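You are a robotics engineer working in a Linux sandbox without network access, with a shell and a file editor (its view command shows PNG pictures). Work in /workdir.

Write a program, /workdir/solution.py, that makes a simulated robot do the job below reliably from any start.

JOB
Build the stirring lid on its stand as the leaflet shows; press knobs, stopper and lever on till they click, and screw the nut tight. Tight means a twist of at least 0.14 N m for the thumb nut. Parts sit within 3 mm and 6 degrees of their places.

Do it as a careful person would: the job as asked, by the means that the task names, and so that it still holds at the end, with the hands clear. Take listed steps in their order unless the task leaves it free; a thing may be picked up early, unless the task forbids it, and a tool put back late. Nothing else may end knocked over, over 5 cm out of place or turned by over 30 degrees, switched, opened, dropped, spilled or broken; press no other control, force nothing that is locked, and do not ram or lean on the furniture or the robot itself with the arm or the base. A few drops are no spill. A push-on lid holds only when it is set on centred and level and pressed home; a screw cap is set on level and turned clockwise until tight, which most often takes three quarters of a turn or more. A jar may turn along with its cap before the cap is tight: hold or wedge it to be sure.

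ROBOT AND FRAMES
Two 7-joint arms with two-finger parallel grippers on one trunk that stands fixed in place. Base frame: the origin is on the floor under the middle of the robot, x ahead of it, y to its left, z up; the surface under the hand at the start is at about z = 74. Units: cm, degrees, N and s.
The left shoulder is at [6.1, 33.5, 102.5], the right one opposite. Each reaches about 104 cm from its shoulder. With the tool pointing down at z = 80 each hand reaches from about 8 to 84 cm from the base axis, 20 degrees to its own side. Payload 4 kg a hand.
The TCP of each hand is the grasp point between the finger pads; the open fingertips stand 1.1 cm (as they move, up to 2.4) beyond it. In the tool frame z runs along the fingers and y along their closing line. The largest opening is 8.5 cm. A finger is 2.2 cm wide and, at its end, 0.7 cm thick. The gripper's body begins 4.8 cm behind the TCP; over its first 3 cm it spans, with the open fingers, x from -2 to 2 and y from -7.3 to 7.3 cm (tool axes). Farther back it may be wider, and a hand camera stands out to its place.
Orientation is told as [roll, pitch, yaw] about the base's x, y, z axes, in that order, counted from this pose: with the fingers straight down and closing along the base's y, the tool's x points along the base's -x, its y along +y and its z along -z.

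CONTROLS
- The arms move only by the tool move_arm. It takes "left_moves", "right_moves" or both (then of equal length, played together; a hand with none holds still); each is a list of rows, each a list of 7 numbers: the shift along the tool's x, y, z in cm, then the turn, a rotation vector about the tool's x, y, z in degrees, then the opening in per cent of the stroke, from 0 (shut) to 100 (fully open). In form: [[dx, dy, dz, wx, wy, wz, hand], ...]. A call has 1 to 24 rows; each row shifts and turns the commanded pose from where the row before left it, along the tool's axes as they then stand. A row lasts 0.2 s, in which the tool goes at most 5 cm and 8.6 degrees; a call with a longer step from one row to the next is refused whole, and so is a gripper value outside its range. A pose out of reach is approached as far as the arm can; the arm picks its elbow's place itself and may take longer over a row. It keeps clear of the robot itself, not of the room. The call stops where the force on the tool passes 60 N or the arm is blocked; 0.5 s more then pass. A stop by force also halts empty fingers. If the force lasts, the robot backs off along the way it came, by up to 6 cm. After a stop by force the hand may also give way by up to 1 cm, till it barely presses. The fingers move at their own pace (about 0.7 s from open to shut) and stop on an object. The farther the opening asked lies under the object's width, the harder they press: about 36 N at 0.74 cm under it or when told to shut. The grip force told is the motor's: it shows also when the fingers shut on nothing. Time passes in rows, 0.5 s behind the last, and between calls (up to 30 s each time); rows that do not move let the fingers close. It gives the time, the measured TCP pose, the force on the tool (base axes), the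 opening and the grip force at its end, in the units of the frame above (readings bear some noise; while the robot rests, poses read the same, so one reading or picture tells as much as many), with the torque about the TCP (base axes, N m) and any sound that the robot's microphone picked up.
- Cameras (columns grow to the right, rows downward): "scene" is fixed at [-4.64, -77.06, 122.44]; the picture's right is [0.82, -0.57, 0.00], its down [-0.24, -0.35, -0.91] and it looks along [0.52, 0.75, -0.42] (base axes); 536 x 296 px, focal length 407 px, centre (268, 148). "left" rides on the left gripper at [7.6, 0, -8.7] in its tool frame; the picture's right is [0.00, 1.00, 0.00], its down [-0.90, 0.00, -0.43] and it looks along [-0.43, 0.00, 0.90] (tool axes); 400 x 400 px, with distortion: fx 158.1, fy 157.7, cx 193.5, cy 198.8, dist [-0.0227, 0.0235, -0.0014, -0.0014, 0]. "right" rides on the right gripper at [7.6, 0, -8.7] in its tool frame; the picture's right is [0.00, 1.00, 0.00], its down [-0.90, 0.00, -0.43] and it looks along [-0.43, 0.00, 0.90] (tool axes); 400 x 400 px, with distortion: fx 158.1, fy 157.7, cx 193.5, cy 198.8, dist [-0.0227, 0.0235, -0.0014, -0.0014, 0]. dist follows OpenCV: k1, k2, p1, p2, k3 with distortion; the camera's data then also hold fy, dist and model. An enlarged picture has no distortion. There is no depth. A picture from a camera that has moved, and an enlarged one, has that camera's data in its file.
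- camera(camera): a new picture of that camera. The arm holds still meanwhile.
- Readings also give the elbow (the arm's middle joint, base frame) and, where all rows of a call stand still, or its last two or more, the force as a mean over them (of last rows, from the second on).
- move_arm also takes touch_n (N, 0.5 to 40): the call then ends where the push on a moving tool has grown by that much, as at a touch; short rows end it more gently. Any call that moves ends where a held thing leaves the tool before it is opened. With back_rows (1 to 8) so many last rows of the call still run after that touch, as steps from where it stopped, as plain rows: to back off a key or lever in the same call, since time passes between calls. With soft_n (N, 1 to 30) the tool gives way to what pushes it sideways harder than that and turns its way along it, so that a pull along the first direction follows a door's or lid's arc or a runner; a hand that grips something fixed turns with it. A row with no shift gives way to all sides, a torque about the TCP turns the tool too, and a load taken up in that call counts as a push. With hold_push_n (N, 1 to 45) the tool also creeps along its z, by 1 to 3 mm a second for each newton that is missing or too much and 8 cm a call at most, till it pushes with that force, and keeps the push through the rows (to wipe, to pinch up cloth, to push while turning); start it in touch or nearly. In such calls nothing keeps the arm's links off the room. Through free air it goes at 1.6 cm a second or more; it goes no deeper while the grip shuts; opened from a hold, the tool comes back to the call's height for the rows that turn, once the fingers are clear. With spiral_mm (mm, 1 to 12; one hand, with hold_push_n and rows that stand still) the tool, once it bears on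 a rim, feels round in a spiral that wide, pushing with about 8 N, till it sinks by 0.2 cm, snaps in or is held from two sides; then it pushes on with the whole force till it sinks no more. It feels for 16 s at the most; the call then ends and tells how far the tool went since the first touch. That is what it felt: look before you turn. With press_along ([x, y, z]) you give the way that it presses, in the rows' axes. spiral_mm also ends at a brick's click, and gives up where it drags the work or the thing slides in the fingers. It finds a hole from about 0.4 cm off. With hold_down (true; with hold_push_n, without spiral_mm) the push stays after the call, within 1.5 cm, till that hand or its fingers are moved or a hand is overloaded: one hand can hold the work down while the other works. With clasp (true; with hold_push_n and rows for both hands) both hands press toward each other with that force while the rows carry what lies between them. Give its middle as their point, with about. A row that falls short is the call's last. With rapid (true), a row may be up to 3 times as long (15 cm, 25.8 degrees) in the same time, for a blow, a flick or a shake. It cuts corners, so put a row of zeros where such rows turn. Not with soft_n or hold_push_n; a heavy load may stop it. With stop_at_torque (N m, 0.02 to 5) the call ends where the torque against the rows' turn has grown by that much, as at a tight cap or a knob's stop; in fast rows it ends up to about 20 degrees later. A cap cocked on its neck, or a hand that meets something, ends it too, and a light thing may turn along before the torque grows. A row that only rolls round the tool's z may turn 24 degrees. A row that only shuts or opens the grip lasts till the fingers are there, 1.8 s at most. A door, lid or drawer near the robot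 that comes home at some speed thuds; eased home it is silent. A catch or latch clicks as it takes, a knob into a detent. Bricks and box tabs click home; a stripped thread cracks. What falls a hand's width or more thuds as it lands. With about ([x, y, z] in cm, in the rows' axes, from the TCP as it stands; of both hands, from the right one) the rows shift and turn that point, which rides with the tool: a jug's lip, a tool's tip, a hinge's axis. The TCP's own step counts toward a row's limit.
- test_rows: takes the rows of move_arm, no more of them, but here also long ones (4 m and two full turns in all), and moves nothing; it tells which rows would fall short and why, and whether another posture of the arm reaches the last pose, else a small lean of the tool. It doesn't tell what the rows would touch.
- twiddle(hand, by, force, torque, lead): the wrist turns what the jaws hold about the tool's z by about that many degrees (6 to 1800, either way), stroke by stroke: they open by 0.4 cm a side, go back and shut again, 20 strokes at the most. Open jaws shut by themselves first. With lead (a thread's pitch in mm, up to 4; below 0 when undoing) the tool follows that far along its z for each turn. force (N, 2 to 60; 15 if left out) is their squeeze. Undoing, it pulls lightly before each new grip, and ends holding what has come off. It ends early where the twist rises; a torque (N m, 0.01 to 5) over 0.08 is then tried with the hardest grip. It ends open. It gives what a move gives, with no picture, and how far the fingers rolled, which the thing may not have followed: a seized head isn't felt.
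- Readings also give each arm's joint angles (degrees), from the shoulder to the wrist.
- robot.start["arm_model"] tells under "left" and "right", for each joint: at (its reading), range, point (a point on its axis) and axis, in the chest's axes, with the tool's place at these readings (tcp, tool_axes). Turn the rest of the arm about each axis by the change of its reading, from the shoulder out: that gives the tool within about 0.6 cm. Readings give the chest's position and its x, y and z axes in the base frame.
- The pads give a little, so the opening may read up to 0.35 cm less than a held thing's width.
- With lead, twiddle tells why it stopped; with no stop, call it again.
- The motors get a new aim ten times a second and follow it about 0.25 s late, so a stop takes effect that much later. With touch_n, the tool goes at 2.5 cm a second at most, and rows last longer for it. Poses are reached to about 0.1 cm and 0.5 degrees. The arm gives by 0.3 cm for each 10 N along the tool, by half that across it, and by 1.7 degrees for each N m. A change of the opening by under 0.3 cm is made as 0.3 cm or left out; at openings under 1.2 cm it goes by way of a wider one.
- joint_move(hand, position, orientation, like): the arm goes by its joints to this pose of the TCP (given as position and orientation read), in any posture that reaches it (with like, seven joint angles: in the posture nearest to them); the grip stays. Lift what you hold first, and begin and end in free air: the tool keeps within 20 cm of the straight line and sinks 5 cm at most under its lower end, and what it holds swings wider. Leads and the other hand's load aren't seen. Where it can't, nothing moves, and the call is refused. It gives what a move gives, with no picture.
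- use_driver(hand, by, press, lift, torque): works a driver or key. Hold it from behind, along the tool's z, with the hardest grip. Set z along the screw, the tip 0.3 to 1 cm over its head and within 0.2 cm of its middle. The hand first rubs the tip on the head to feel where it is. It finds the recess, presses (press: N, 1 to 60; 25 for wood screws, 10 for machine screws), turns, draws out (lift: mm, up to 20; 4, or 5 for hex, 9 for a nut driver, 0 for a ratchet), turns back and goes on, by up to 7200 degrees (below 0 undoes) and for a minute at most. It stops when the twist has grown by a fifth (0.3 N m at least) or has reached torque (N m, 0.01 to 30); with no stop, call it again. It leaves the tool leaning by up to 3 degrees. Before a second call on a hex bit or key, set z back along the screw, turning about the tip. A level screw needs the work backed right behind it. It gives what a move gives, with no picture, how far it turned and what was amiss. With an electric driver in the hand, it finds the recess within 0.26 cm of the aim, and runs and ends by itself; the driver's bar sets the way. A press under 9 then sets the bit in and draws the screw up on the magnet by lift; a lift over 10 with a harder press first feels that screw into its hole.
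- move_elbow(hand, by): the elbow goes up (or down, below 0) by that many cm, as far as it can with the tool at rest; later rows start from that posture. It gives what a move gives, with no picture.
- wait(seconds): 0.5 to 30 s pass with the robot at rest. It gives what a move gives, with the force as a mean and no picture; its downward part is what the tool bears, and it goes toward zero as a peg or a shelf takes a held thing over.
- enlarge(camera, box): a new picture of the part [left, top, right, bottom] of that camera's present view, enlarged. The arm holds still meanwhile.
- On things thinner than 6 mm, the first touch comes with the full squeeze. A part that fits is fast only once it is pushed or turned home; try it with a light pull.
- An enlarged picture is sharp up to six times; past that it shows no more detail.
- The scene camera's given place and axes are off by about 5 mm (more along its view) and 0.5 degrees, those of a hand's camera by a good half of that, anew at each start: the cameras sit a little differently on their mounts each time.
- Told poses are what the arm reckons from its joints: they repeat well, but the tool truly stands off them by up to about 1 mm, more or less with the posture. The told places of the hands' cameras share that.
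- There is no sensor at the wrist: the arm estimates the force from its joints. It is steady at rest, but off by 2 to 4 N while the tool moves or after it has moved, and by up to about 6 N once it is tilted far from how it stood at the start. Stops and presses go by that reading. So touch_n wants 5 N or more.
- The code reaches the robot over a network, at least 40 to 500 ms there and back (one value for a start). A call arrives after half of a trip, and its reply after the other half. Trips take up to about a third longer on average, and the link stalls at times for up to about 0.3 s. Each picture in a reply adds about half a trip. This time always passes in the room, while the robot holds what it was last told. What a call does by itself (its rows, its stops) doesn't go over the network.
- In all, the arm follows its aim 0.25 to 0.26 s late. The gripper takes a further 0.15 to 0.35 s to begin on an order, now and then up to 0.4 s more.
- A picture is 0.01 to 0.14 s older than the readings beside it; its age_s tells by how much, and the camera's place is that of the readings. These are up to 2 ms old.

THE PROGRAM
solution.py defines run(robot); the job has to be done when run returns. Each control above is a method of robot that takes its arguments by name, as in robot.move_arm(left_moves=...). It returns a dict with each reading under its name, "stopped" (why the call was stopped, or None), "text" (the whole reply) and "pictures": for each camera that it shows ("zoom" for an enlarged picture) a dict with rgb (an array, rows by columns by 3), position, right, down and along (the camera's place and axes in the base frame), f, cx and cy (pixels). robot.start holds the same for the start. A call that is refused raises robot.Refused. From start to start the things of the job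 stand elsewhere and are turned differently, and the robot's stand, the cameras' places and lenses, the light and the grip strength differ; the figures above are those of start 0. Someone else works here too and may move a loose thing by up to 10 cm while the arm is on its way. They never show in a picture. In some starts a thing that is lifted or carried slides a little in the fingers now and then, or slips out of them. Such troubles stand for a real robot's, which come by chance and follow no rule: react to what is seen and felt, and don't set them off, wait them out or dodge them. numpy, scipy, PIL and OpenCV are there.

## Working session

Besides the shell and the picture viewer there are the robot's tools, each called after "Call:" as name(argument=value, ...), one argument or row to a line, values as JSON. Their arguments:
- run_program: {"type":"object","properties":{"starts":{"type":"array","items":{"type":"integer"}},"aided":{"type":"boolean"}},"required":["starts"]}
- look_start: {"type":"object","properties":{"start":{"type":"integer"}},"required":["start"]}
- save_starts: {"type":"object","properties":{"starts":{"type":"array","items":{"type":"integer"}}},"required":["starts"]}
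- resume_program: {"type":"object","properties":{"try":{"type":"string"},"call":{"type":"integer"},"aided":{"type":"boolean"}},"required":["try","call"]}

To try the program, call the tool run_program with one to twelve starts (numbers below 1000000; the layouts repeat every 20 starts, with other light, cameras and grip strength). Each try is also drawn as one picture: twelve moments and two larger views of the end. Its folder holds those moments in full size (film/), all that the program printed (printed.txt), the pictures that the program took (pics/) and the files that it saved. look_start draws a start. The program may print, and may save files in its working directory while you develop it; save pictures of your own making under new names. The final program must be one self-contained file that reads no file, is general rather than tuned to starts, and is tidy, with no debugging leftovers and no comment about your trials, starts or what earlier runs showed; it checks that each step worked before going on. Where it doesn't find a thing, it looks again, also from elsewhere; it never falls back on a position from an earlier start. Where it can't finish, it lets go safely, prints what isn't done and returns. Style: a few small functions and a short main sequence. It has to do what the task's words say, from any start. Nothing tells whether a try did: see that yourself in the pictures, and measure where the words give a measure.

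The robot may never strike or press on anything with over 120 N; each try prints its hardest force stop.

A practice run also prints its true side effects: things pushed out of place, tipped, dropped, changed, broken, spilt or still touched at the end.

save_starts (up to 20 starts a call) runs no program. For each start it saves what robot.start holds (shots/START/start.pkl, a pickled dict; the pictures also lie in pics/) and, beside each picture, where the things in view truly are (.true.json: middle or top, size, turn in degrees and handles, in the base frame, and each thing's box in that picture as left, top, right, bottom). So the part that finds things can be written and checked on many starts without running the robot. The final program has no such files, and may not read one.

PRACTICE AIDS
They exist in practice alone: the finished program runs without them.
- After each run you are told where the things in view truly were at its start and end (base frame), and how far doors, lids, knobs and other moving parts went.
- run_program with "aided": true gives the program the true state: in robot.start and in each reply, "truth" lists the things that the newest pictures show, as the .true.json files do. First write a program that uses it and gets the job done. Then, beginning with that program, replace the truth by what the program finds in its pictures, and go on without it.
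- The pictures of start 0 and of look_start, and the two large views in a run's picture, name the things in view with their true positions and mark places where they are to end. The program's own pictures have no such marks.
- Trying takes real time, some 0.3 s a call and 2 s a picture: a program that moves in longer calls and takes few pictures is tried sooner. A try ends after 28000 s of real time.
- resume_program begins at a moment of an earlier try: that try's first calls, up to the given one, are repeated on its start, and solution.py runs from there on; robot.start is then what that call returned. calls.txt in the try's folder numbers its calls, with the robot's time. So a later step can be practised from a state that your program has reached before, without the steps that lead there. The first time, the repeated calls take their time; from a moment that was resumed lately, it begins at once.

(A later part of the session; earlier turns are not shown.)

```bash
cd /workdir && cat src/f_find.py src/g_move.py src/h_survey.py
```

```text
# ---------------------------------------------------------------------------------- telling things

CROSS = 0.5 * np.array([0 * X, X, -X, Y, -Y])


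def candidates(kind, views, level, blockers=()):
    """Places where the pictures show a patch of a kind's colour and about its size."""
    own = np.vstack([piece.corners for piece in kind.shape.pieces if piece.colour == kind.shape.colours[0]])
    radius = np.sort(np.ptp(own, axis=0))[1] / 2
    found = []
    for view in views:
        eye = view.camera[:3, 3]
        shrink = min(4 * (eye[2] - level) / (radius * view.focal), 1.0)
        like = cv2.resize(view.likeness(kind.shape.colours[0]), None, fx=shrink, fy=shrink, interpolation=cv2.INTER_AREA)
        blob = cv2.GaussianBlur(like, (0, 0), 2.5) - cv2.GaussianBlur(like, (0, 0), 6.0)
        for row, column in np.argwhere((blob == cv2.dilate(blob, np.ones((7, 7)))) & (blob > 0.06)):
            ray = view.ray((np.array([column, row]) + 0.5) / shrink - 0.5)
            point = eye + ray * (level - eye[2]) / ray[2]
            if ray[2] < -0.4 and view.shows(point + CROSS, blockers).sum() > 3:
                found.append((blob[row, column], point))
    places = []
    for _, point in sorted(found, key=lambda pair: -pair[0]):
        if all(np.linalg.norm(point - other) > max(radius, 1.0) for other in places):
            places.append(point)
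    return places


def attitudes(kind, tilt):
    """A tilt turned to every heading that makes a difference."""
    if kind.round and abs(tilt[2, 2]) > 0.99:
        return [tilt]
    return [turn(Z, yaw) @ tilt for yaw in range(0, 360, 15 if kind.shape.radius < 4 else 6)]


def hole_shows(kind, pose, views, blockers):
    """Evidence that the end which the pose takes for the underside is the one with the hole."""
    circle = np.array([turn(Z, yaw)[:3, 0] for yaw in range(0, 360, 20)])
    radius, evidence = kind.shape.corners[:, 0].max(), 0.0
    for view, (sign, end) in itertools.product(views, ((1, pose), (-1, pose @ kind.flip))):
        facing = unit(view.camera[:3, 3] - end[:3, 3]) @ -end[:3, 2]
        inner, outer = apply(end, 0.5 * kind.hole * circle), apply(end, 0.72 * radius * circle)
        if facing > 0.3 and view.shows(inner, blockers).all():
            shade = [np.median(np.log(sample(view.smooth, view.project(ring)[None]).sum(axis=2) + 10))
                     for ring in (inner, outer[view.shows(outer, blockers)])]
            evidence += sign * facing ** 2 * np.clip(shade[1] - shade[0] - 0.15, -0.2, 0.3)
    return evidence


def seated(kind, pose, views, relief, blockers):
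    """Fits a thing without changing its tilt, set down on the top that it is nearest to."""
    pose, _ = fit(kind.shape, pose, views, LEVEL, reach=0.5, blockers=blockers)
    corners = apply(pose, kind.shape.corners)
    foot = corners[:, 2].min()
    drops = relief.height(corners[corners[:, 2] < foot + 0.05], Relief.EXACT) - foot
    drop = drops[abs(drops).argmin()]
    if abs(drop) > 0.35:
        return pose, fit(kind.shape, pose, views, LEVEL, reach=0.2, blockers=blockers)[1] - 0.15
    return fit(kind.shape, shift(z=drop) @ pose, views, SLIDING, reach=0.2, blockers=blockers)


def recognise(kind, middle, views, slack, relief, blockers):
    """The likeliest pose of a thing of this kind near a point, and how well it explains the pictures."""
    ranked = [match(kind.shape, attitudes(kind, tilt), middle, views, slack) for tilt in kind.rests + kind.leans]
    best = max(ranks[0][0] for ranks in ranked)
    if best < 0.3:
        return ranked[0][0][1], 0.0
    tried = []
    for number, ranks in enumerate(ranked):
        rivals = [rank for rank in ranks if np.linalg.norm(difference(ranks[0][1], rank[1])[3:]) > 50]
        for score, pose in ranks[:1] + rivals[:3 * (not kind.round)]:
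            if score < 0.85 * best:
                continue
            if number < len(kind.rests):
                tried.append(seated(kind, pose, views, relief, blockers))
            pose, share = fit(kind.shape, pose, views, blockers=blockers)
            tried.append((pose, share - 0.12))
    pose, share = max(tried, key=lambda pair: pair[1])
    return pose, share * ramp(best, 0.2, 0.6)


# ------------------------------------------------------------------------------------ moving about

TOOL_TURNS = np.array([turn(Z, yaw) @ turn(Y, pitch) @ DOWN for yaw in range(0, 360, 15) for pitch in (0, -15, 15, -30, 30)])


class Bench:
    """The two arms, and what is known of the things on the table."""

    def __init__(self, robot):
        readings = dict(robot.start)
        self.arms = [Arm(robot, side, readings) for side in ("left", "right")]
        self.table, self.unseen = 74.0, 15.0
        self.things, self.reliefs = [], {}

    def seat_pose(self, seat):
        return self.one(seat.base).pose @ seat.pose

    def all(self, kind):
        return [thing for thing in self.things if thing.kind is kind]

    def one(self, kind):
        return self.all(kind)[0]

    def around(self, *without):
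        return [thing for thing in self.things if thing.pose is not None and thing not in without]

    def blockers(self, *without):
        held = [(arm.held.shape, arm.pose @ arm.hold) for arm in self.arms if arm.held and arm.held not in without]
        return [(thing.shape, thing.pose) for thing in self.around(*without)] + held

    def relief(self, *without):
        """The heights of all but some things; until the parts are known, room is kept for the tallest."""
        things = self.around(*without)
        key = (self.table + self.unseen, *[thing.pose.tobytes() for thing in things])
        if key not in self.reliefs:
            self.reliefs = {key: Relief(things, key[0])}
        return self.reliefs[key]

    def headroom(self, arm, tools):
        """How far the hand and its load stay over everything, at each of some poses."""
        points = [*hand_points(round(arm.width, 1))]
        if arm.held:
            points.append(apply(arm.hold, arm.held.shape.corners[::3]))
        return self.relief().gaps(np.asarray(tools), np.vstack(points), Relief.LOOSE)


def raised(pose, height):
    return shift(z=height) @ pose


def park(bench, arm):
    home = np.array([38, 46 * arm.outward, bench.table + 38])
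    if np.linalg.norm(arm.pose[:3, 3] - home) > 3:
        poses = [shift(*home) @ turn(Z, yaw) @ DOWN for yaw in range(0, 360, 20)]
        go(bench, arm, min(filter(arm.posture, poses), key=lambda pose: arm.posture(pose)[1]))


def travel(bench, arm, goal):
    """Brings a hand to a pose, with the other one out of the way."""
    for other in bench.arms:
        if other is not arm:
            park(bench, other)
    if not go(bench, arm, goal):
        park(bench, arm)
        if not go(bench, arm, goal):
            arm.shunned.append(goal)
            raise Trouble("the hand does not get to a pose")


def go(bench, arm, goal):
    """Rises as far as the way needs, crosses over, and comes straight down on the goal; tells if it got there."""
    now, final = arm.pose, arm.posture(goal)
    if final is None:
        return False
    cross = cross_straight if abs(final[0] - arm.reading("joint angles")).max() < 35 else cross_by_joints
    lifts = [[(lift, raised(pose, lift)) for lift in (0, 1.5, 3, 5, 8, 11, 15, 20, 26)] for pose in (now, goal)]
    ends = [[(lift, pose) for lift, pose in end if bench.headroom(arm, [pose])[0] > 1.2 and (not lift or arm.posture(pose))]
            for end in lifts]
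    for (_, up), (_, over) in sorted(itertools.product(*ends), key=lambda pair: pair[0][0] + pair[1][0]):
        if cross(bench, arm, up, over, goal):
            miss = difference(arm.pose, goal)
            return np.linalg.norm(miss[:3]) < 0.5 and np.linalg.norm(miss[3:]) < 3
    return False


def cross_straight(bench, arm, up, over, goal):
    way = difference(up, over)
    if bench.headroom(arm, [stepped(up, way * share) for share in np.linspace(0, 1, 30)]).min() < 1.0:
        return False
    arm.move(*[corner for corner, end in ((up, arm.pose), (over, goal)) if distance(corner, end) > 0.2], goal)
    return True


def cross_by_joints(bench, arm, up, over, goal):
    first, last = arm.kinematics.follow(arm.reading("joint angles"), up), arm.posture(over)[0]
    room = bench.headroom(arm, [arm.kinematics.pose(joints) for joints in np.linspace(first, last, 40)])
    if room.min() < 1.0 or room[8:-8].min() < 2.0:
        return False
    if distance(arm.pose, up) > 0.2:
        arm.move(up)
    first = arm.reading("joint angles")
    stages = int((abs(last - first) / [45, 45, 45, 45, 45, 45, 110]).max()) + 1
    for joints in np.linspace(first, last, stages + 1)[1:-1]:
        arm.swing_to(arm.kinematics.pose(joints), joints)
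    arm.swing_to(over, last)
    arm.move(goal)
    return True


def viewpoint(bench, arm, target, direction, span, yaw=None):
    """The handiest clear pose in which the camera looks at a target from a direction, or None."""
    direction = unit(np.array(direction, float))
    sights = -direction @ TOOL_TURNS[:, :3, :3]
    ahead, aside = np.degrees([np.arctan2(-sights[:, 0], sights[:, 2]), np.arcsin(sights[:, 1])])
    options = []
    for tool in TOOL_TURNS[(ahead > -10) & (ahead < 27) & (abs(aside) < 35)]:
        turning = np.linalg.norm(difference(arm.pose, tool)[3:]) if yaw is None else abs(wrapped(heading(-tool[:3, 0]) - yaw))
        for extra in (0, 3, 6, 10):
            pose = placed(tool, target + (span + extra) * direction - tool[:3, :3] @ CAMERA[:3, 3])
            options.append((turning / 50 + angle(tool[:3, 2], -Z) / 25 + extra / 3, pose))
    best = np.inf, None
    for cost, pose in sorted(options, key=lambda option: option[0]):
        posture = cost < best[0] and bench.headroom(arm, [pose])[0] > 1.5 and arm.posture(pose)
        if posture and cost + posture[1] < best[0]:
            best = cost + posture[1], pose
    return best[1]


def look_from(bench, arm, target, radius, directions, span):
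    """Pictures of a target from those of the directions that the hand can take."""
    views = []
    for direction in directions:
        pose = viewpoint(bench, arm, target, direction, span)
        if pose is not None:
            travel(bench, arm, pose)
            views.append(arm.look(target, radius))
    return views


# --------------------------------------------------------------------------------------- surveying

def camera_over(bench, x, y, height, yaw=0.0):
    return shift(x, y, bench.table + height) @ turn(Z, yaw) @ DOWN @ shift(*-CAMERA[:3, 3])


def find_fixture(bench, kind, views, turns):
    """Finds the stand or a board, flat on the table, among all patches of its colour."""
    height = kind.shape.middle[2]
    found = [(np.eye(4), 0.0)]
    for point in candidates(kind, views, bench.table + 1.0)[:4]:
        seeing = [view for view in views if view.shows(point[None], through_fingers=True)[0]]
        for _, pose in match(kind.shape, turns, np.r_[point[:2], bench.table + height], seeing[:1], 4.0)[:6]:
            pose = raised(pose, bench.table - pose[2, 3])
            found.append(fit(kind.shape, pose, seeing, np.multiply(SLIDING, 2), reach=1.5, blockers=bench.blockers()))
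    pose, share = max(found, key=lambda pair: pair[1])
    if share > 0.4:
        bench.things.append(Thing(kind, pose))
    return share > 0.4


def find_leaflet(bench, views):
    behind = shift(*bench.one(STAND).pose[:3, 3]) @ shift(11.5)
    tries = [fit(LEAFLET.shape, behind @ shift(y=aside) @ turn(Z, yaw), views, (3, 3, 0.001, 0.01, 0.01, 8), reach=2.0)
             for aside in (-6, -3, 0, 3, 6) for yaw in (-5, 5)]
    bench.things = [thing for thing in bench.things if thing.kind is not LEAFLET]
    bench.things.append(Thing(LEAFLET, max(tries, key=lambda pair: pair[1])[0]))


def find_stand(bench):
    for arm, x, y in zip(bench.arms * 2, (40, 40, 32, 32), (8, -5, 22, -20)):
        travel(bench, arm, camera_over(bench, x, y, 45))
        view = arm.panorama()
        if find_fixture(bench, STAND, [view], attitudes(STAND, np.eye(4))):
            return find_leaflet(bench, [view])
    raise Trouble("the stand is not to be seen")


def fingertip_views(bench, arm):
    """Pictures of those fingertips that stand out against the bare table."""
    eye, found = (arm.pose @ CAMERA)[:3, 3], []
    for tip in apply(arm.pose, [(1, 4.5 * side, 0) for side in PAIR]):
        behind = eye + (tip - eye) * (bench.table - eye[2]) / (tip[2] - eye[2])
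        ahead, aside, _ = behind - bench.one(STAND).pose[:3, 3]
        if -21 < ahead < 8 and abs(aside) > 13:
            found.append(arm.look(tip, 1))
    return found


def calibrate(bench, arm):
    """Finds how a camera sits on its hand, and its colour cast, from pictures of the stand and of the fingers."""
    stand = bench.one(STAND)
    target, views, tips = apply(stand.pose, [0, 0, 4]), [], []
    for yaw, lean in ((0, (0, -0.5)), (0, (0, 0.5)), (45, (-0.5, 0)), (90, (-0.3, 0)), (165, (0.1, 0)), (270, (-0.3, 0.1))):
        pose = viewpoint(bench, arm, target, (*lean, 1), 25, yaw * arm.outward)
        if pose is not None:
            travel(bench, arm, pose)
            views.append(arm.look(target, 12))
            tips += fingertip_views(bench, arm)
    plate = apply(stand.pose, [[(x, y, 0.8) for x in np.linspace(-6, 9, 12) for y in (-6.2, 6.2)]])
    colour = np.median(np.hstack([sample(view.smooth, view.project(plate)) for view in views])[0], axis=0)
    arm.balance = np.array([0.92, 1.0, 1.065]) * colour[1] / colour
    for extra, rise, reach in (([], 0.1, 0.6), (tips, 0.5, 0.2)):
        mount, pose = arm.mount, stand.pose

        def place(step):
            arm.mount = stepped(mount, step[:6])
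            return [stepped(pose, step[6:])] * len(views) + [view.tool for view in extra]

        sightings = [(STAND.shape, view) for view in views] + [(fingers(view.width), view) for view in extra]
        step, share = adjust(sightings, place, (0.25, 0.25, 0.4, 0.3, 0.3, 0.3, 1, 1, rise, 0.01, 0.01, 5), reach)
        stand.pose = place(step)[0]
    return share


def overlook(bench, arm, offsets, height):
    """Panoramas of an arm's side of the table, from places ahead of the stand and outward of it."""
    views, (x, y) = [], bench.one(STAND).pose[:2, 3]
    for ahead, outward in offsets:
        for yaw in (0, 15, -15, 30, -30):
            pose = camera_over(bench, x + ahead, y + outward * arm.outward, height, yaw)
            if arm.posture(pose) and bench.headroom(arm, [pose])[0] > 1.5:
                travel(bench, arm, pose)
                views.append(arm.panorama())
                break
    return views


def taken(bench, point):
    """Whether a part that is already known, or the leaflet, fills this point."""
    behind = apply(inverse(bench.one(LEAFLET).pose), point)
    return (behind[0] > 0.5 * behind[2] and abs(behind[1]) < 22) or any(
        piece.holds(apply(inverse(thing.pose), point), 0.3)
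        for thing in bench.around() if thing.kind not in FIXTURES for piece in thing.shape.pieces)


def sightings(bench, kind, views, floor):
    """Yields the pose and the share of each likely sight of a kind of part that lies about as high as a floor."""
    offset = kind.shape.pieces[0].corners.mean(axis=0) - kind.shape.middle
    points = candidates(kind, views, floor + kind.shape.middle[2] + offset[2],
                        bench.blockers(*bench.all(SMALL_BOARD), *bench.all(LARGE_BOARD)))
    if kind is PADDLE and bench.all(LARGE_BOARD):
        points.insert(0, apply(bench.one(LARGE_BOARD).pose, (7.7, -4.97, 5.0)))
    for point in itertools.islice((point for point in points if not taken(bench, point)), 8):
        seeing = sorted((view for view in views if view.shows(point[None])[0]),
                        key=lambda view: angle(view.camera[:3, 3] - point, Z))
        if seeing:
            yield recognise(kind, point - offset * Z, seeing[:2], 1.3 + np.linalg.norm(offset[:2]),
                            bench.relief(), bench.blockers())


def take_stock(bench, views, kinds, floor):
    """Looks through panoramas for the parts whose places are not known."""
    for kind in kinds:
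        wanted, doubtful = [thing for thing in bench.all(kind) if thing.pose is None], []
        for pose, share in sightings(bench, kind, views, floor) if wanted else ():
            if share < 0.55:
                doubtful.append((pose, share))
            elif not taken(bench, apply(pose, kind.shape.middle)):
                wanted.pop().pose = pose
            if not wanted:
                break
        for pose, share in sorted(doubtful, key=lambda pair: -pair[1]):
            if wanted and share > 0.3 and not taken(bench, apply(pose, kind.shape.middle)):
                wanted.pop().pose = pose


def survey(bench):
    """Finds the stand, sets the cameras right by it, and finds the boards, the leaflet and the parts."""
    find_stand(bench)
    views = []
    for arm, board, height in zip(bench.arms, (LARGE_BOARD, SMALL_BOARD), (40, 30)):
        calibrate(bench, arm)
        bench.table = bench.one(STAND).pose[2, 3]
        side = overlook(bench, arm, ((-10, 16), (-10, 32)), height)
        find_fixture(bench, board, side, [turn(Z, yaw) for yaw in range(-30, 31, 5)])
        views += side
    find_leaflet(bench, views)
    bench.things += [Thing(seat.kind) for seat in SEATS]
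    bench.unseen = 0.0
    take_stock(bench, views, PLAINEST_FIRST, bench.table + 1.0)


def search(bench, thing):
    """Looks for a part that is not where it was: near there, then all over both sides of the table."""
    last, (x, y), thing.pose = thing.middle if thing.pose is not None else None, bench.one(STAND).pose[:2, 3], None
    places = [(-10, -16), (-10, -32), (-10, 16), (-10, 32), (-16, -8), (-4, -44), (-16, -44), (-16, 8), (-4, 44), (-2, -8)]
    if last is not None:
        places = [(min(last[0] - x - 4, -4), last[1] - y)] + places
    for ahead, aside in places:
        for arm in sorted(bench.arms, key=lambda arm: -arm.outward * (y + aside)):
            views = overlook(bench, arm, [(ahead, (aside + side) * arm.outward) for side in (-6, 6)], 32)
            if len(views) == 2:
                take_stock(bench, views, [thing.kind], bench.table + 1.0)
                break
        if thing.pose is not None:
            return
    raise Trouble(f"the {thing.kind.name} is not to be seen")


def examine(bench, arm, thing):
    """Looks closely at a loose part from several sides; tells whether it is still there."""
    kind, middle = thing.kind, thing.middle
    radius, span = kind.shape.radius + 2.0, 17 + kind.shape.radius
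    views = look_from(bench, arm, middle, radius, [(-0.1, 0.6, 1), (-0.55, 0, 1), (-0.1, -0.6, 1)], span)
    if len(views) < 2:
        views += look_from(bench, arm, middle, radius, [(0, 0, 1), (0.4, 0, 1)], span)
    if len(views) < 2:
        return False
    pose, share = recognise(kind, middle, views, 1.5, bench.relief(thing), bench.blockers(thing))
    if share < 0.35:
        return False
    thing.pose = pose
    if kind.hole and not hole_is_down(bench, arm, thing, views):
        thing.pose = pose @ kind.flip
    return True


def hole_is_down(bench, arm, thing, views):
    """Looks at the ends of a part until it is plain whether the hole is in the end taken for its underside."""
    axis = unit(thing.pose[:3, 2] * [1, 1, 0])
    for side, veer in itertools.product((0, 25, -25), (0, 180)):
        evidence = hole_shows(thing.kind, thing.pose, views, bench.blockers(thing))
        if abs(evidence) > 0.06:
            break
        views = views + look_from(bench, arm, thing.middle, 2.0, [apply(turn(Z, side + veer), axis) + 0.9 * Z], 18)
    return evidence > 0
```

```bash
cd /workdir && cat src/i_plan.py src/j_work.py dev_run.py cfg.py show.py ed.py solution.py
```

```text
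# --------------------------------------------------------------------------------------- planning

Reach = collections.namedtuple("Reach", "cost part opening")
Plan = collections.namedtuple("Plan", "cost arm grasp width start end")


@functools.cache
def grasps(kind):
    """All ways to lay the pads on a kind of part: poses of the tool in its frame, widths, and how poor each hold is."""
    grid = np.array(list(itertools.product((-0.8, -0.4, 0, 0.4, 0.8), repeat=3)))
    beyond, aside = np.array(list(itertools.product([*np.arange(-0.3, 0.75, 0.1), 1.0, 1.5], np.arange(-0.9, 1, 0.15)))).T
    tools, widths, costs = [], [], []
    for (middle, axis, width, half), side, pitch in itertools.product(kind.grips, (0, 180), range(0, 360, 15)):
        facing = shift(*middle) @ swing(Y, axis) @ turn(Z, side) @ turn(Y, pitch)
        patch = (grid * half) @ facing[:3, :3]
        inside = np.minimum(1.1 - abs(patch[:, :1] - aside), beyond - patch[:, 2:])
        covered, deepest = np.mean(inside > 0, axis=0), inside.max(axis=0)
        cost = 2 * (1 - covered) + 1.5 * np.clip(0.7 - deepest, 0, None) + 0.4 * abs(aside) + 0.05 * beyond
        good = (covered > 0.35) & (deepest > 0.28)
        moved = np.repeat(facing[None], good.sum(), axis=0)
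        moved[:, :3, 3] = apply(facing, np.column_stack([aside, 0 * aside, beyond - fingertip(width)])[good])
        tools.append(moved)
        widths.append(np.full(len(moved), width))
        costs.append(cost[good] + 0.8 * (width != kind.grips[0][2]))
    return np.concatenate(tools), np.concatenate(widths), np.concatenate(costs)


def fits_in_hand(kind, grasp, width):
    """Whether the hand, closed on a part or a little open, meets it nowhere else."""
    points = apply(inverse(grasp), np.vstack([kind.shape.corners, kind.shape.points]))
    points[:, 1] = abs(points[:, 1])
    boxes = np.vstack([*hand_boxes(width + 0.25), *hand_boxes(width + 1.2)])
    return not ((points[:, None] > boxes[:, 0] - 0.07) & (points[:, None] < boxes[:, 1] + 0.07)).all(axis=2).any()


def tilt_costs(parts, tools, limit, scale):
    """For each grasp on each pose of a part: the cost of the hand's lean, if it closes about level."""
    ups = parts[:, 2, :3].T
    tilt, slope = np.degrees(np.arccos(np.clip(-tools[:, :3, 2] @ ups, -1, 1))), abs(tools[:, :3, 1] @ ups)
    return np.where((tilt < limit) & (slope < 0.22), (tilt / scale) ** 2 + 8 * slope, np.inf)


def clear_reaches(relief, parts, costs, grasp, width):
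    """Those poses of a part in which the hand has room to close on it, the cheapest first."""
    usable = np.isfinite(costs)
    parts, costs = parts[usable], costs[usable]
    usable = relief.gaps(parts @ grasp, hand_points(width)[0], Relief.EXACT) > 0.1
    found = []
    for opening, penalty in ((width + 1.2, 0.0), (max(width + 0.6, 1.4), 0.5)) if usable.any() else ():
        tips, knuckles, rest = hand_points(round(opening, 1))
        clear = usable.copy()
        for points, margin, least in ((tips, Relief.TIGHT, 0.1), (knuckles, Relief.EASY, 0.3), (rest, Relief.LOOSE, 0.8)):
            clear[clear] = relief.gaps(parts[clear] @ grasp, points, margin) > least
        cramped = sum(relief.gaps(parts[clear] @ grasp, tips, margin) < 0.1 for margin in (Relief.EASY, Relief.LOOSE))
        found += [Reach(cost, part, opening) for cost, part in zip(costs[clear] + penalty + np.array([0, 0.15, 1.2])[cramped], parts[clear])]
    return sorted(found, key=lambda reach: reach.cost)


def handiest(arm, reaches, grasp, lift, known):
    """The reach that suits an arm best, with the cost of its posture added."""
    best = Reach(np.inf, None, None)
    for reach in reaches:
        if reach.cost >= best.cost:
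            break
        tool = reach.part @ grasp
        key = (arm.side, *np.rint(tool[:3, :3] * 20).flat, *np.rint(tool[:3, 3] / 2))
        if key not in known:
            postures = [arm.posture(tool), arm.posture(raised(tool, lift))]
            known[key] = 0.4 * max(posture[1] for posture in postures) if all(postures) else np.inf
        best = min(best, reach._replace(cost=reach.cost + known[key]), key=lambda reach: reach.cost)
    return best


def plan_move(bench, thing, goals, lean, lift, arms):
    """The best way to take a part and bring it to one of some poses, with the hand leaning no more than so far there."""
    kind, relief = thing.kind, bench.relief(thing)
    tools, widths, costs = grasps(kind)
    pose = thing.pose
    if kind.round and abs(pose[2, 2]) < 0.999:
        pose = pose @ turn(Z, heading(pose[2, :2]))
    starts, ends = pose @ kind.symmetries, np.concatenate([goal @ kind.symmetries for goal in goals])
    _, first, facing = np.unique(tools[:, :3, :3].round(3).reshape(-1, 9), axis=0, return_index=True, return_inverse=True)
    taking, leaving = tilt_costs(starts, tools[first], 68, 45), tilt_costs(ends, tools[first], lean, 0.6 * lean)
    bounds = costs + (taking.min(axis=1) + leaving.min(axis=1))[facing]
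    best, known, patience = Plan(np.inf, *[None] * 5), {}, 80
    for n in np.argsort(bounds):
        if bounds[n] >= best.cost or patience == 0:
            break
        takes = clear_reaches(relief, starts, taking[facing[n]], tools[n], widths[n])
        leaves = takes and fits_in_hand(kind, tools[n], widths[n]) and clear_reaches(
            relief, ends, leaving[facing[n]], tools[n], widths[n])
        for arm in arms if leaves else ():
            start, end = handiest(arm, takes, tools[n], 4.0, known), handiest(arm, leaves, tools[n], lift, known)
            if costs[n] + start.cost + end.cost < best.cost:
                best = Plan(costs[n] + start.cost + end.cost, arm, tools[n], widths[n], start, end)
        patience -= bool(leaves and best.arm)
    return best if best.arm else None


def free_spots(bench, thing):
    """Places on the bare table in front of the stand with the most room round them."""
    spots = bench.one(STAND).pose[:3, 3] + [(ahead, aside, 0) for ahead in (-13.5, -17) for aside in (0, 4, -4, 8)]
    round_about = np.array([(x, y, 0) for x in np.arange(-5, 5.1) for y in np.arange(-5, 5.1)])
    filled = bench.relief(thing).height(spots[:, None] + round_about, Relief.LOOSE) > bench.table + 0.3
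    room = np.where(filled, np.linalg.norm(round_about, axis=1), 5.0).min(axis=1).clip(None, 5.0)
    return spots[np.argsort(-room, kind="stable")[:3]]


def plan_regrasp(bench, thing):
    """A way to set a part down on the bare table, upright or else with its top toward the robot, for a better hold."""
    kind, spots = thing.kind, free_spots(bench, thing)
    upright = [[turn(Z, yaw) @ tilt for yaw in range(0, 360, 360 if kind.round and tilt[2, 2] > 0.99 else 30)]
               for tilt in kind.stands if tilt[2, 2] > 0.5]
    lying = [[turn(Z, yaw - heading(tilt[:3, 2])) @ tilt for tilt in kind.stands if tilt[2, 2] < 0.5 for yaw in yaws]
             for yaws in ((165, 180, 195), range(0, 360, 30))]
    for turns, spot in itertools.product(filter(None, upright + lying), spots):
        goals = [placed(pose, spot - apply(pose, kind.shape.middle) * [1, 1, 0] - apply(pose, kind.shape.corners)[:, 2].min() * Z)
                 for pose in turns]
        plan = plan_move(bench, thing, goals, 68, 3.0, bench.arms)
        if plan:
            return plan
    raise Trouble(f"the {kind.name} lies where it cannot be taken")


# --------------------------------------------------------------------------------------- handling

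def lower(arm, goal, touch=6.0, pace=0.25):
    """Goes down to a pose unless something is touched first; gives how far above it the hand is."""
    arm.move(goal, pace=pace, touch_n=touch)
    return arm.pose[2, 3] - goal[2, 3]


def locate(bench, thing):
    """Makes sure of where and how a loose part lies, and looks for it if it is gone."""
    for _ in range(3):
        if thing.pose is not None:
            side = 1 if thing.middle[1] > 0 else -1
            if any(examine(bench, arm, thing) for arm in bench.arms[::side]):
                return
        search(bench, thing)
    raise Trouble(f"the {thing.kind.name} cannot be made out")


def take(bench, thing, plan):
    """Picks a part up, after a last look at it from just above."""
    arm, shape = plan.arm, thing.shape
    arm.grip(plan.start.opening)
    travel(bench, arm, raised(plan.start.part @ plan.grasp, 4.0))
    view = arm.look(thing.middle, shape.radius + 1.0)
    seen, share = fit(shape, plan.start.part, [view], SLIDING, blockers=bench.blockers(thing))
    if share < 0.3 or np.linalg.norm(apply(seen, shape.middle) - thing.middle) > 0.5:
        raise Trouble(f"the {thing.kind.name} is not where it was")
    tool = seen @ plan.grasp
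    arm.move(raised(tool, 2.5))
    if lower(arm, tool) > 0.2:
        arm.move(raised(tool, 4.0))
        raise Trouble(f"the fingers met something beside the {thing.kind.name}")
    arm.grip(0)
    ahead, _, deeper = difference(arm.pose, tool)[:3]
    arm.held, arm.hold, arm.gripped = thing, shift(ahead, 0, deeper) @ inverse(plan.grasp), arm.width
    thing.pose = None
    if not -0.55 < arm.width - plan.width < 0.25:
        let_go(arm, plan.start.opening)
        raise Trouble(f"the {thing.kind.name} was not gripped as planned")
    arm.move(raised(arm.pose, 3.5), pace=1.0)
    check_hold(bench, arm)


def check_hold(bench, arm):
    """Looks at the part in the fingers and corrects where it is taken to be."""
    thing, pose = arm.held, arm.pose @ arm.hold
    if arm.width < arm.gripped - 0.4:
        thing.pose, arm.held = raised(pose, bench.table - pose[2, 3]), None
        raise Trouble(f"the {thing.kind.name} slipped out of the fingers")
    middle = apply(pose, thing.shape.middle)
    view = arm.look(middle, thing.shape.radius + 0.5)
    ray, across = unit(middle - view.camera[:3, 3]), arm.pose[:3, 1]
    axes = frame(unit(np.cross(across, ray)), across, np.cross(unit(np.cross(across, ray)), across), middle)
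    seen, share = fit(thing.shape, pose, [view], (0.5, 0.05, 0.005, 0.05, 2.0, 0.05), axes, reach=0.3)
    arm.hold = inverse(arm.pose) @ seen
    return share


def let_go(arm, opening):
    """Opens the fingers and lifts them clear."""
    arm.held.pose, arm.held = arm.pose @ arm.hold, None
    arm.grip(opening)
    arm.move(raised(arm.pose, 4.0), pace=1.0)


def set_down(bench, plan):
    arm = plan.arm
    travel(bench, arm, raised(plan.end.part @ inverse(arm.hold), 3.0))
    check_hold(bench, arm)
    tool = plan.end.part @ inverse(arm.hold)
    arm.move(raised(tool, 0.7))
    lower(arm, raised(tool, -0.15), pace=0.12)
    let_go(arm, plan.end.opening)


def fetch(bench, thing, seat):
    """Takes a part so that it can go straight down on its seat, standing it up on the table first if need be."""
    for _ in range(6):
        locate(bench, thing)
        plan = plan_move(bench, thing, [bench.seat_pose(seat)], 22, seat.lead + 2.5, bench.arms)
        if plan:
            take(bench, thing, plan)
            return plan
        plan = plan_regrasp(bench, thing)
        take(bench, thing, plan)
        set_down(bench, plan)
    raise Trouble(f"the {thing.kind.name} does not stay upright")


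def sight_base(bench, arm, seat):
    """Looks at what a part goes on, and corrects its place."""
    base = bench.one(seat.base)
    view = arm.look(apply(base.pose, base.shape.middle), base.shape.radius)
    pose, share = fit(base.shape, base.pose, [view], SLIDING, reach=0.3, blockers=bench.blockers(base))
    if share > 0.3:
        base.pose = pose


def insert(bench, seat, plan):
    """Brings the part in hand over its seat and down on it."""
    arm = plan.arm
    spin = inverse(bench.seat_pose(seat)) @ plan.end.part

    def tool_at(height):
        return raised(bench.seat_pose(seat) @ spin @ inverse(arm.hold), height)

    travel(bench, arm, tool_at(seat.lead + 2.5))
    for height in (seat.lead + 0.6, seat.lead + 0.3):
        sight_base(bench, arm, seat)
        check_hold(bench, arm)
        arm.move(tool_at(height))
    short = lower(arm, tool_at(0.0), pace=0.15)
    if short > seat.lead - 0.3:
        arm.rows(np.zeros((2, 6)), hold_push_n=8.0, spiral_mm=4.0, press_along=(-Z @ arm.pose[:3, :3]).tolist())
        short = lower(arm, raised(arm.pose, tool_at(0.0)[2, 3] - arm.pose[2, 3]), pace=0.15)
    if seat.click:
        lower(arm, raised(arm.pose, -1.5), touch=35.0, pace=0.15)
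        arm.move(raised(arm.pose, 0.0))
    let_go(arm, plan.end.opening)


def install(bench, seat):
    thing = min((thing for thing in bench.all(seat.kind) if not thing.fitted),
                key=lambda thing: np.inf if thing.pose is None else -thing.pose[2, 2])
    plan = fetch(bench, thing, seat)
    insert(bench, seat, plan)
    thing.fitted, thing.pose = True, bench.seat_pose(seat)
"""dev harness: traces, state snapshots; config in cfg.py (RESUME=(run, seat index), UNTIL)"""
import dev,numpy as np,os,pickle,time,functools,traceback,cfg
C=dev.load();np.set_printoptions(precision=2,suppress=True,linewidth=200)
K=dev.kinds(C);SH={id(k.shape):n for n,k in K.items()};TN={getattr(C,v).name:k for k,v in dev.NAMES.items()}
def ps(T,shape=None):
    m=T[:3,3] if shape is None else C.apply(T,shape.middle)
    return '%s t%.1f y%.1f'%(m,C.angle(T[:3,2],C.Z),C.heading(T[:3,0]))
def desc(p):
    if not p: return None
    a,b=p.start.part@p.grasp,p.end.part@p.grasp
    return '%s %.1f w%.1f pick(%.1f tilt %.0f yaw %.0f o%.1f) place(%.1f tilt %.0f yaw %.0f o%.1f) end tilt %.0f'%(p.arm.side[0],p.cost,p.width,p.start.cost,C.angle(a[:3,2],-C.Z),C.heading(-a[:3,0]),p.start.opening,p.end.cost,C.angle(b[:3,2],-C.Z),C.heading(-b[:3,0]),p.end.opening,C.angle(p.end.part[:3,2],C.Z))
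def save(b,r,name):
    D=dict(n=r.n,table=b.table,readings={k:v for k,v in b.arms[0].readings.items() if k.startswith(('left_','right_'))},model={k:r.start[k] for k in('arm_model','chest position')},
      arms=[{k:v for k,v in vars(a).items() if k in('opening','mount','balance','shunned')} for a in b.arms],things=[(t.kind.name,{k:v for k,v in vars(t).items() if k not in('kind','shape')}) for t in b.things])
    pickle.dump(D,open(f'state_{name}.pkl','wb'));print('STATE',name,'call',r.n,'cpu %.0f'%time.process_time(),file=r.log,flush=True)
def restore(r,path):
    D=pickle.load(open(path,'rb'));r.start={**r.start,**D['readings'],**D['model']};r.last.update(r.start);b=C.Bench(r);r.n=D['n'];b.table=D['table'];b.unseen=0.
    for a,d in zip(b.arms,D['arms']): vars(a).update(d)
    for n,d in D['things']: t=C.Thing(K[n]);vars(t).update(d);b.things.append(t)
    return b
def trace(r):
    stack=[]
    def true(name,m):
        T=[t for t in r.last.get('truth') or [] if t['name']==TN.get(name)]
        if not T: return ''
        t=min(T,key=lambda t:np.linalg.norm(t['centre']-m));return 'ERR %s true t%d y%d'%(m-t['centre'],t['tilt'],t['yaw'])
    def wrap(name,show=None):
        f=getattr(C,name,None)
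        if f is None: return
        def g(*a,**k):
            stack.append(name);old=r.tag
            if not show: r.tag=name
            try: out=f(*a,**k)
            except C.Trouble as e:
                if not getattr(e,'told',0): print('   TROUBLE',name,e,file=r.log,flush=True);e.told=1
                raise
            finally: stack.pop();r.tag=old
            if show:
                s=show(out,*a,**k)
                if s is not None: print('  ',name,s,file=r.log,flush=True)
            return out
        setattr(C,name,g)
    def sfit(out,shape,pose,views,*a,**k):
        if {'recognise','find_fixture','find_leaflet'}&set(stack): return None
        n=SH.get(id(shape),'?');m=C.apply(out[0],shape.middle)
        return '%s %.2f %s moved %s %s'%(n,out[1],ps(out[0],shape),m-C.apply(pose,shape.middle),true(n,m))
    wrap('fit',sfit)
    wrap('recognise',lambda out,kind,*a,**k:None if out[1]<.25 and 'survey' in stack else '%s %.2f %s %s'%(kind.name,out[1],ps(out[0],kind.shape),true(kind.name,C.apply(out[0],kind.shape.middle))))
    wrap('plan_move',lambda out,*a,**k:desc(out));wrap('lower',lambda out,*a,**k:'%.2f'%out);wrap('hole_shows',lambda out,*a,**k:'%.2f'%out)
    for n in cfg.TAGS: wrap(n)
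def run(robot):
    r=dev.Tap(robot);trace(r)
    try:
        if cfg.RESUME: b=restore(r,'/workdir/runs/%s/state_%d.pkl'%cfg.RESUME);first=cfg.RESUME[1]
        else: b=C.Bench(r);C.survey(b);first=0
        for i in range(first,cfg.UNTIL):
            save(b,r,i);print('=====',i,C.SEATS[i].kind.name,file=r.log)
            C.install(b,C.SEATS[i])
        save(b,r,cfg.UNTIL)
    except C.Trouble as e: print('trouble',e)
    finally: r.save()
RESUME=None
UNTIL=15
TAGS='survey search examine take check_hold let_go set_down insert sight_base travel'.split()
"""show.py run [first seat [last seat]] : condensed call log"""
import sys,re,glob
run=glob.glob('/workdir/runs/'+sys.argv[1]+'*')[-1];a=int(sys.argv[2]) if len(sys.argv)>2 else -1;b=int(sys.argv[3]) if len(sys.argv)>3 else (a if a>=0 else 99)
cur=-1
for l in open(run+'/calls.log'):
    l=l.rstrip()
    if l.startswith('====='): cur=int(l.split()[1])
    if not a<=cur<=b: continue
    w=l.split()
    if w[0].isdigit():
        if w[2]=='enlarge' or (w[1] in('travel','survey','examine','search') and l.endswith(' ')==False and re.search(r'\] [\d.]+$',l)): continue
        l=re.sub(r'move_arm ([lr])=\((\d+),\[.*?\],([\d.]+)\)',r'\1\2',l)
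    print(l[:330])
import os;os.chdir('/workdir')
def sub(f,a,b):
    import glob
    f=glob.glob(f'src/{f}_*.py')[0] if len(f)==1 else f
    s=open(f).read();assert s.count(a)==1,(f,a,s.count(a));open(f,'w').write(s.replace(a,b))
import sys; sys.path.insert(0,'/workdir')
from dev_run import run
```

```bash
cd /workdir && cat dev.py && ls runs runs/014_start0
```

```text
"""development helpers (not part of the solution)"""
import glob,json,pickle,time,os,sys,types
import numpy as np,cv2
def load():
    src=''.join(open(f).read() for f in sorted(glob.glob('/workdir/src/*.py')))
    open('/tmp/core_%d.py'%os.getpid(),'w').write(src)
    m=types.ModuleType('core');exec(compile(src,'/tmp/core_%d.py'%os.getpid(),'exec'),m.__dict__);return m
class Tap:
    """logs every call; keeps what is needed to rebuild the views"""
    def __init__(s,robot,n0=0):
        s._r=robot;s.start=robot.start;s.Refused=robot.Refused;s.n=n0;s.tag='';s.log=open('calls.log','w');s.more=open('more.log','w');s.meta=[];s.last=dict(robot.start)
    def __getattr__(s,name):
        def f(**kw):
            t=time.time();s.n+=1
            short={k:(v if not k.endswith('moves') else (len(v),np.round(np.sum(v,0)[:6],2).tolist(),round(v[-1][6],1))) for k,v in kw.items()}
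            short=' '.join(f'{k[0] if k.endswith("moves") else k}={v}' for k,v in short.items() if k not in('position','orientation','like')).replace(', ',',')
            try: r=getattr(s._r,name)(**kw)
            except s.Refused as e:
                print(s.n,s.tag,name,short,'REFUSED',e,file=s.log,flush=True);raise
            s.last.update(r)
            side=kw.get('hand') or kw.get('camera') or ('left' if 'left_moves' in kw else 'right')
            if name in('enlarge','camera'):
                s.meta.append(dict(n=s.n,tag=s.tag,side=side,read={k:v for k,v in s.last.items() if k.startswith(side+'_')},truth=r.get('truth')))
                print(s.n,s.tag,name,short,'%.1fs'%(time.time()-t),file=s.log,flush=True)
            else:
                extra=[l for l in r['text'].split('\n') if not l.startswith(('left_','right_','time','chest','stopped')) and 'joints allow' not in l]
                print(s.n,s.tag,name,short,'->',*[str(r.get(side+'_'+k)).replace(', ',',') for k in('position','orientation','force','gripper_width')],r['stopped'] or '',*extra,file=s.log,flush=True)
                print(s.n,r.get('time'),'%.1fs'%(time.time()-t),*[r.get(side+'_'+k) for k in('moment','grasp_force','joint angles')],file=s.more,flush=True)
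            return r
        return f
    def save(s):
        pickle.dump(s.meta,open('meta.pkl','wb'))
class FakeArm:
    def __init__(s,side): s.side=side;s.mount=np.eye(4);s.balance=np.ones(3)
def views(C,run,arms=None):
    """rebuilds the views of a run: list of views with .tag and .n"""
    arms=arms or {k:FakeArm(k) for k in('left','right')};out=[]
    M=pickle.load(open(run+'/meta.pkl','rb'))
    F=sorted(glob.glob(run+'/pics/*_zoom.json'),key=lambda f:int(os.path.basename(f).split('_')[0]))[-len(M):]
    for m,f in zip(M,F):
        f=[f]
        if m['side']=='scene': continue
        p=json.load(open(f[0]));p['rgb']=cv2.imread(f[0][:-4]+'png')[...,::-1].copy()
        a=arms[m['side']];r=m['read'];T=np.eye(4)
        T[:3,:3]=C.Rotation.from_euler('xyz',r[a.side+'_orientation'],degrees=True).as_matrix()
        a.pose=C.placed(T@C.DOWN,r[a.side+'_position']);a.width=r[a.side+'_gripper_width']
        v=C.View(p,a);v.tag=m['tag'];v.n=m['n'];v.truth=m.get('truth');out.append(v)
    return out,arms
def truth(s):
    th={}
    for c in ['scene','left','right']:
        for t in json.load(open(f'/workdir/shots/{s%20}/pics/000_{c}.true.json'))['things']: th[t['name'],tuple(t['centre'])]=t
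    return list(th.values())
def sheet(ims,cols,name='a',scale=1.0):
    ims=list(ims)
    while len(ims)%cols: ims.append(np.zeros_like(ims[0]))
    im=np.vstack([np.hstack(ims[i:i+cols]) for i in range(0,len(ims),cols)])
    if scale!=1: im=cv2.resize(im,None,fx=scale,fy=scale,interpolation=cv2.INTER_AREA)
    cv2.imwrite(f'/workdir/v/{name}.png',im[...,::-1] if im.ndim==3 else im)
def overlay(C,view,items,zoom=2,crop=None,allEdges=False,gamma=1.0):
    """items: (shape,pose[,colour]); crop=(world point, radius cm) -> 400x400 tile"""
    if crop is None: x0,y0,size=0,0,view.rgb.shape[1];out=size*zoom
    else:
        c=view.project(np.array(crop[0],float));r=crop[1]*view.scale(np.array(crop[0],float));x0,y0,size=c[0]-r,c[1]-r,2*r;out=200*zoom
    k=out/size
    im=cv2.warpAffine(view.rgb,np.array([[k,0,-x0*k],[0,k,-y0*k]]),(out,out),flags=cv2.INTER_CUBIC)
    if gamma!=1: im=(255*(im/255.)**gamma).astype('u1')
    for it in items:
        shape,pose=it[:2];col=it[2] if len(it)>2 else (255,0,255)
        eye=C.apply(C.inverse(pose),view.camera[:3,3])
        if allEdges:
            f=(shape.faces*C.unit(shape.points-eye)[:,None]).sum(2)<0
            i=np.flatnonzero((f[:,0]!=f[:,1])|(f.all(1)&((shape.faces[:,0]*shape.faces[:,1]).sum(1)<.85)))
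            i=i[shape.entries(eye,shape.points[i]).min(1)>.998]
        else: i=shape.outline(eye)[0]
        for p in (view.project(C.apply(pose,shape.points[i]))-[x0,y0])*k:
            if abs(p).max()<1e4: cv2.circle(im,(int(p[0]*8),int(p[1]*8)),7,col,-1,cv2.LINE_AA,3)
    return im
def rectify(C,view,pose,xs,ys,res=40,grid=True):
    """the picture seen on the plane z=0 of pose"""
    u,v=np.meshgrid(np.arange(xs[0],xs[1],1/res),np.arange(ys[1],ys[0],-1/res))
    im=cv2.remap(view.rgb,view.project(C.apply(pose,np.stack([u,v,0*u],-1))).astype('f4'),None,cv2.INTER_CUBIC)
    if grid:
        for x in range(int(np.ceil(xs[0])),int(xs[1])+1):
            for y in range(int(np.ceil(ys[0])),int(ys[1])+1):
                cv2.circle(im,(int(round((x-xs[0])*res)),int(round((ys[1]-y)*res))),1+(x%5==0 and y%5==0),(255,0,255),-1)
    return im
def bundle(C,make,p0,instances,arms=(),spans=(.4,.25,.15,.08,.06),psig=.3,spacing=.15,verbose=True,creases=True,sheen=0):
    """make(p)->pieces; instances: [pose,views,spread]; refines p, poses and the arms' mounts"""
    p=np.array(p0,float);n=len(p);ni=len(instances)
    x=np.r_[p,np.zeros(6*ni),np.concatenate([C.difference(np.eye(4),a.mount) for a in arms]) if arms else []]
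    x0=np.r_[p,np.zeros(6*ni+6*len(arms))]
    sig=np.r_[np.full(n,1.)*psig,np.concatenate([i[2] for i in instances]),np.tile([.25,.25,.4,.3,.3,.3],len(arms))]
    base=[i[0].copy() for i in instances]
    def state(x):
        for k,a in enumerate(arms): a.mount=C.stepped(np.eye(4),x[n+6*ni+6*k:][:6])
        return [C.stepped(C.placed(np.eye(4),b[:3,3]),x[n+6*k:][:6])@C.placed(b,[0,0,0]) for k,b in enumerate(base)]
    from scipy.spatial import cKDTree
    for span in spans:
        pieces=make(x[:n]);S=C.Shape(pieces,spacing,creases,sheen)
        counts=np.maximum(np.round(np.linalg.norm(np.vstack([q.edges for q in pieces])[:,1],axis=1)/spacing),1).astype(int)*(np.repeat(S.colours,[len(q.edges) for q in pieces])!='')
        al=np.concatenate([(np.arange(c)+.5)/max(c,1) for c in counts]);ei=np.repeat(np.arange(len(counts)),counts)
        def pts(p):
            e=np.vstack([q.edges for q in make(p)])[ei];return e[:,0]+al[:,None]*e[:,1]
        P0=S.points;dP=np.array([(pts(x[:n]+.01*w)-P0)/.01 for w in np.eye(n)]).reshape(n,len(P0),3);pl=x[:n].copy();tree=cKDTree(P0)
        poses=state(x);obs=[]
        for k,i in enumerate(instances):
            for v in i[1]:
                q,pix,nor,st=C.find_edges(S,poses[k],v,span,i[3](v) if len(i)>3 else ())
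                if len(q): obs.append((k,v,tree.query(q)[1],pix,nor,st*min(1,60/len(q)),np.full(len(q),max(.6*span*v.scale(poses[k][:3,3]),1))))
        def res(x):
            poses=state(x);P=P0+np.tensordot(x[:n]-pl,dP,1)
            return np.concatenate([((v.project(C.apply(poses[k],P[i]))-pix)*nor).sum(1) for k,v,i,pix,nor,_,_ in obs])
        w=np.concatenate([o[5] for o in obs]);tol=np.concatenate([o[6] for o in obs])
        x=x0+C.settle(lambda s:res(x0+s),w,tol,x-x0,sig)
    r=res(x)
    for i,T in zip(instances,state(x)): i[0]=T
    if verbose: print('inliers %.2f rms %.2f'%(np.average(abs(r)<1.5*tol,weights=w),np.sqrt(np.average(np.minimum(r*r,4),weights=w))),'p',np.round(x[:n],3).tolist())
    return x[:n]
RUNS={0:'008_start0',**{s:f'009_start{s}' for s in(1,2,4,7,11,13,14,16)}}
def getrun(C,s):
    V,arms=views(C,'/workdir/runs/'+RUNS[s])
    if os.path.exists('/workdir/mounts.pkl'):
        M=pickle.load(open('/workdir/mounts.pkl','rb'))
        for k,a in arms.items():
            if (s,k) in M: a.mount,a.balance=M[s,k]
    return V,arms
NAMES={'clamp knob':'KNOB','vent stopper':'STOPPER','spout shutter':'SHUTTER','short spring':'SHORT_SPRING','thumb lever':'LEVER','shaft seal':'SEAL','long spring':'LONG_SPRING','link frame':'LINK','thrust washer':'WASHER','drive bar':'BAR','thumb nut':'NUT','pouring lid':'LID','stirring paddle':'PADDLE'}
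def kinds(C): return {k.name:k for k in C.FIXTURES+C.PLAINEST_FIRST}
def fakebench(C,s=0):
    st=pickle.load(open(f'/workdir/shots/{s%20}/start.pkl','rb'))
    return C.Bench(types.SimpleNamespace(start=st))
def loadpano(C,run):
    D=pickle.load(open(run+'/pano.pkl','rb'));b=fakebench(C,int(run.split('start')[-1]));A={a.side:a for a in b.arms};V=[]
    for k,a in A.items(): a.mount,a.balance=D['arms'][k]
    for rgb,told,f,c,tool,w,side in D['views']:
        v=C.View(dict(rgb=rgb,right=told[:3,0],down=told[:3,1],along=told[:3,2],position=told[:3,3],f=f,cx=c[0],cy=c[1]),A[side]);v.tool,v.width=tool,w;V.append(v)
    b.things=[C.Thing(kinds(C)[n],p) for n,p in D['things']];b.table=b.one(C.STAND).pose[2,3]
    return b,V
runs:
002_start1
003_start0
004_start0
005_start0
006_start0
007_start0
008_start0
009_start1
009_start11
009_start13
009_start14
009_start16
009_start2
009_start4
009_start7
010_start7
011_start0
012_start0
013_start0
013_start12
013_start15
013_start2
013_start9
014_start0

runs/014_start0:
calls.log
calls.txt
film
film.png
meta.pkl
more.log
pics
printed.txt
solution.py
state_0.pkl
state_1.pkl
state_10.pkl
state_2.pkl
state_3.pkl
state_4.pkl
state_5.pkl
state_6.pkl
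state_7.pkl
state_8.pkl
state_9.pkl
```

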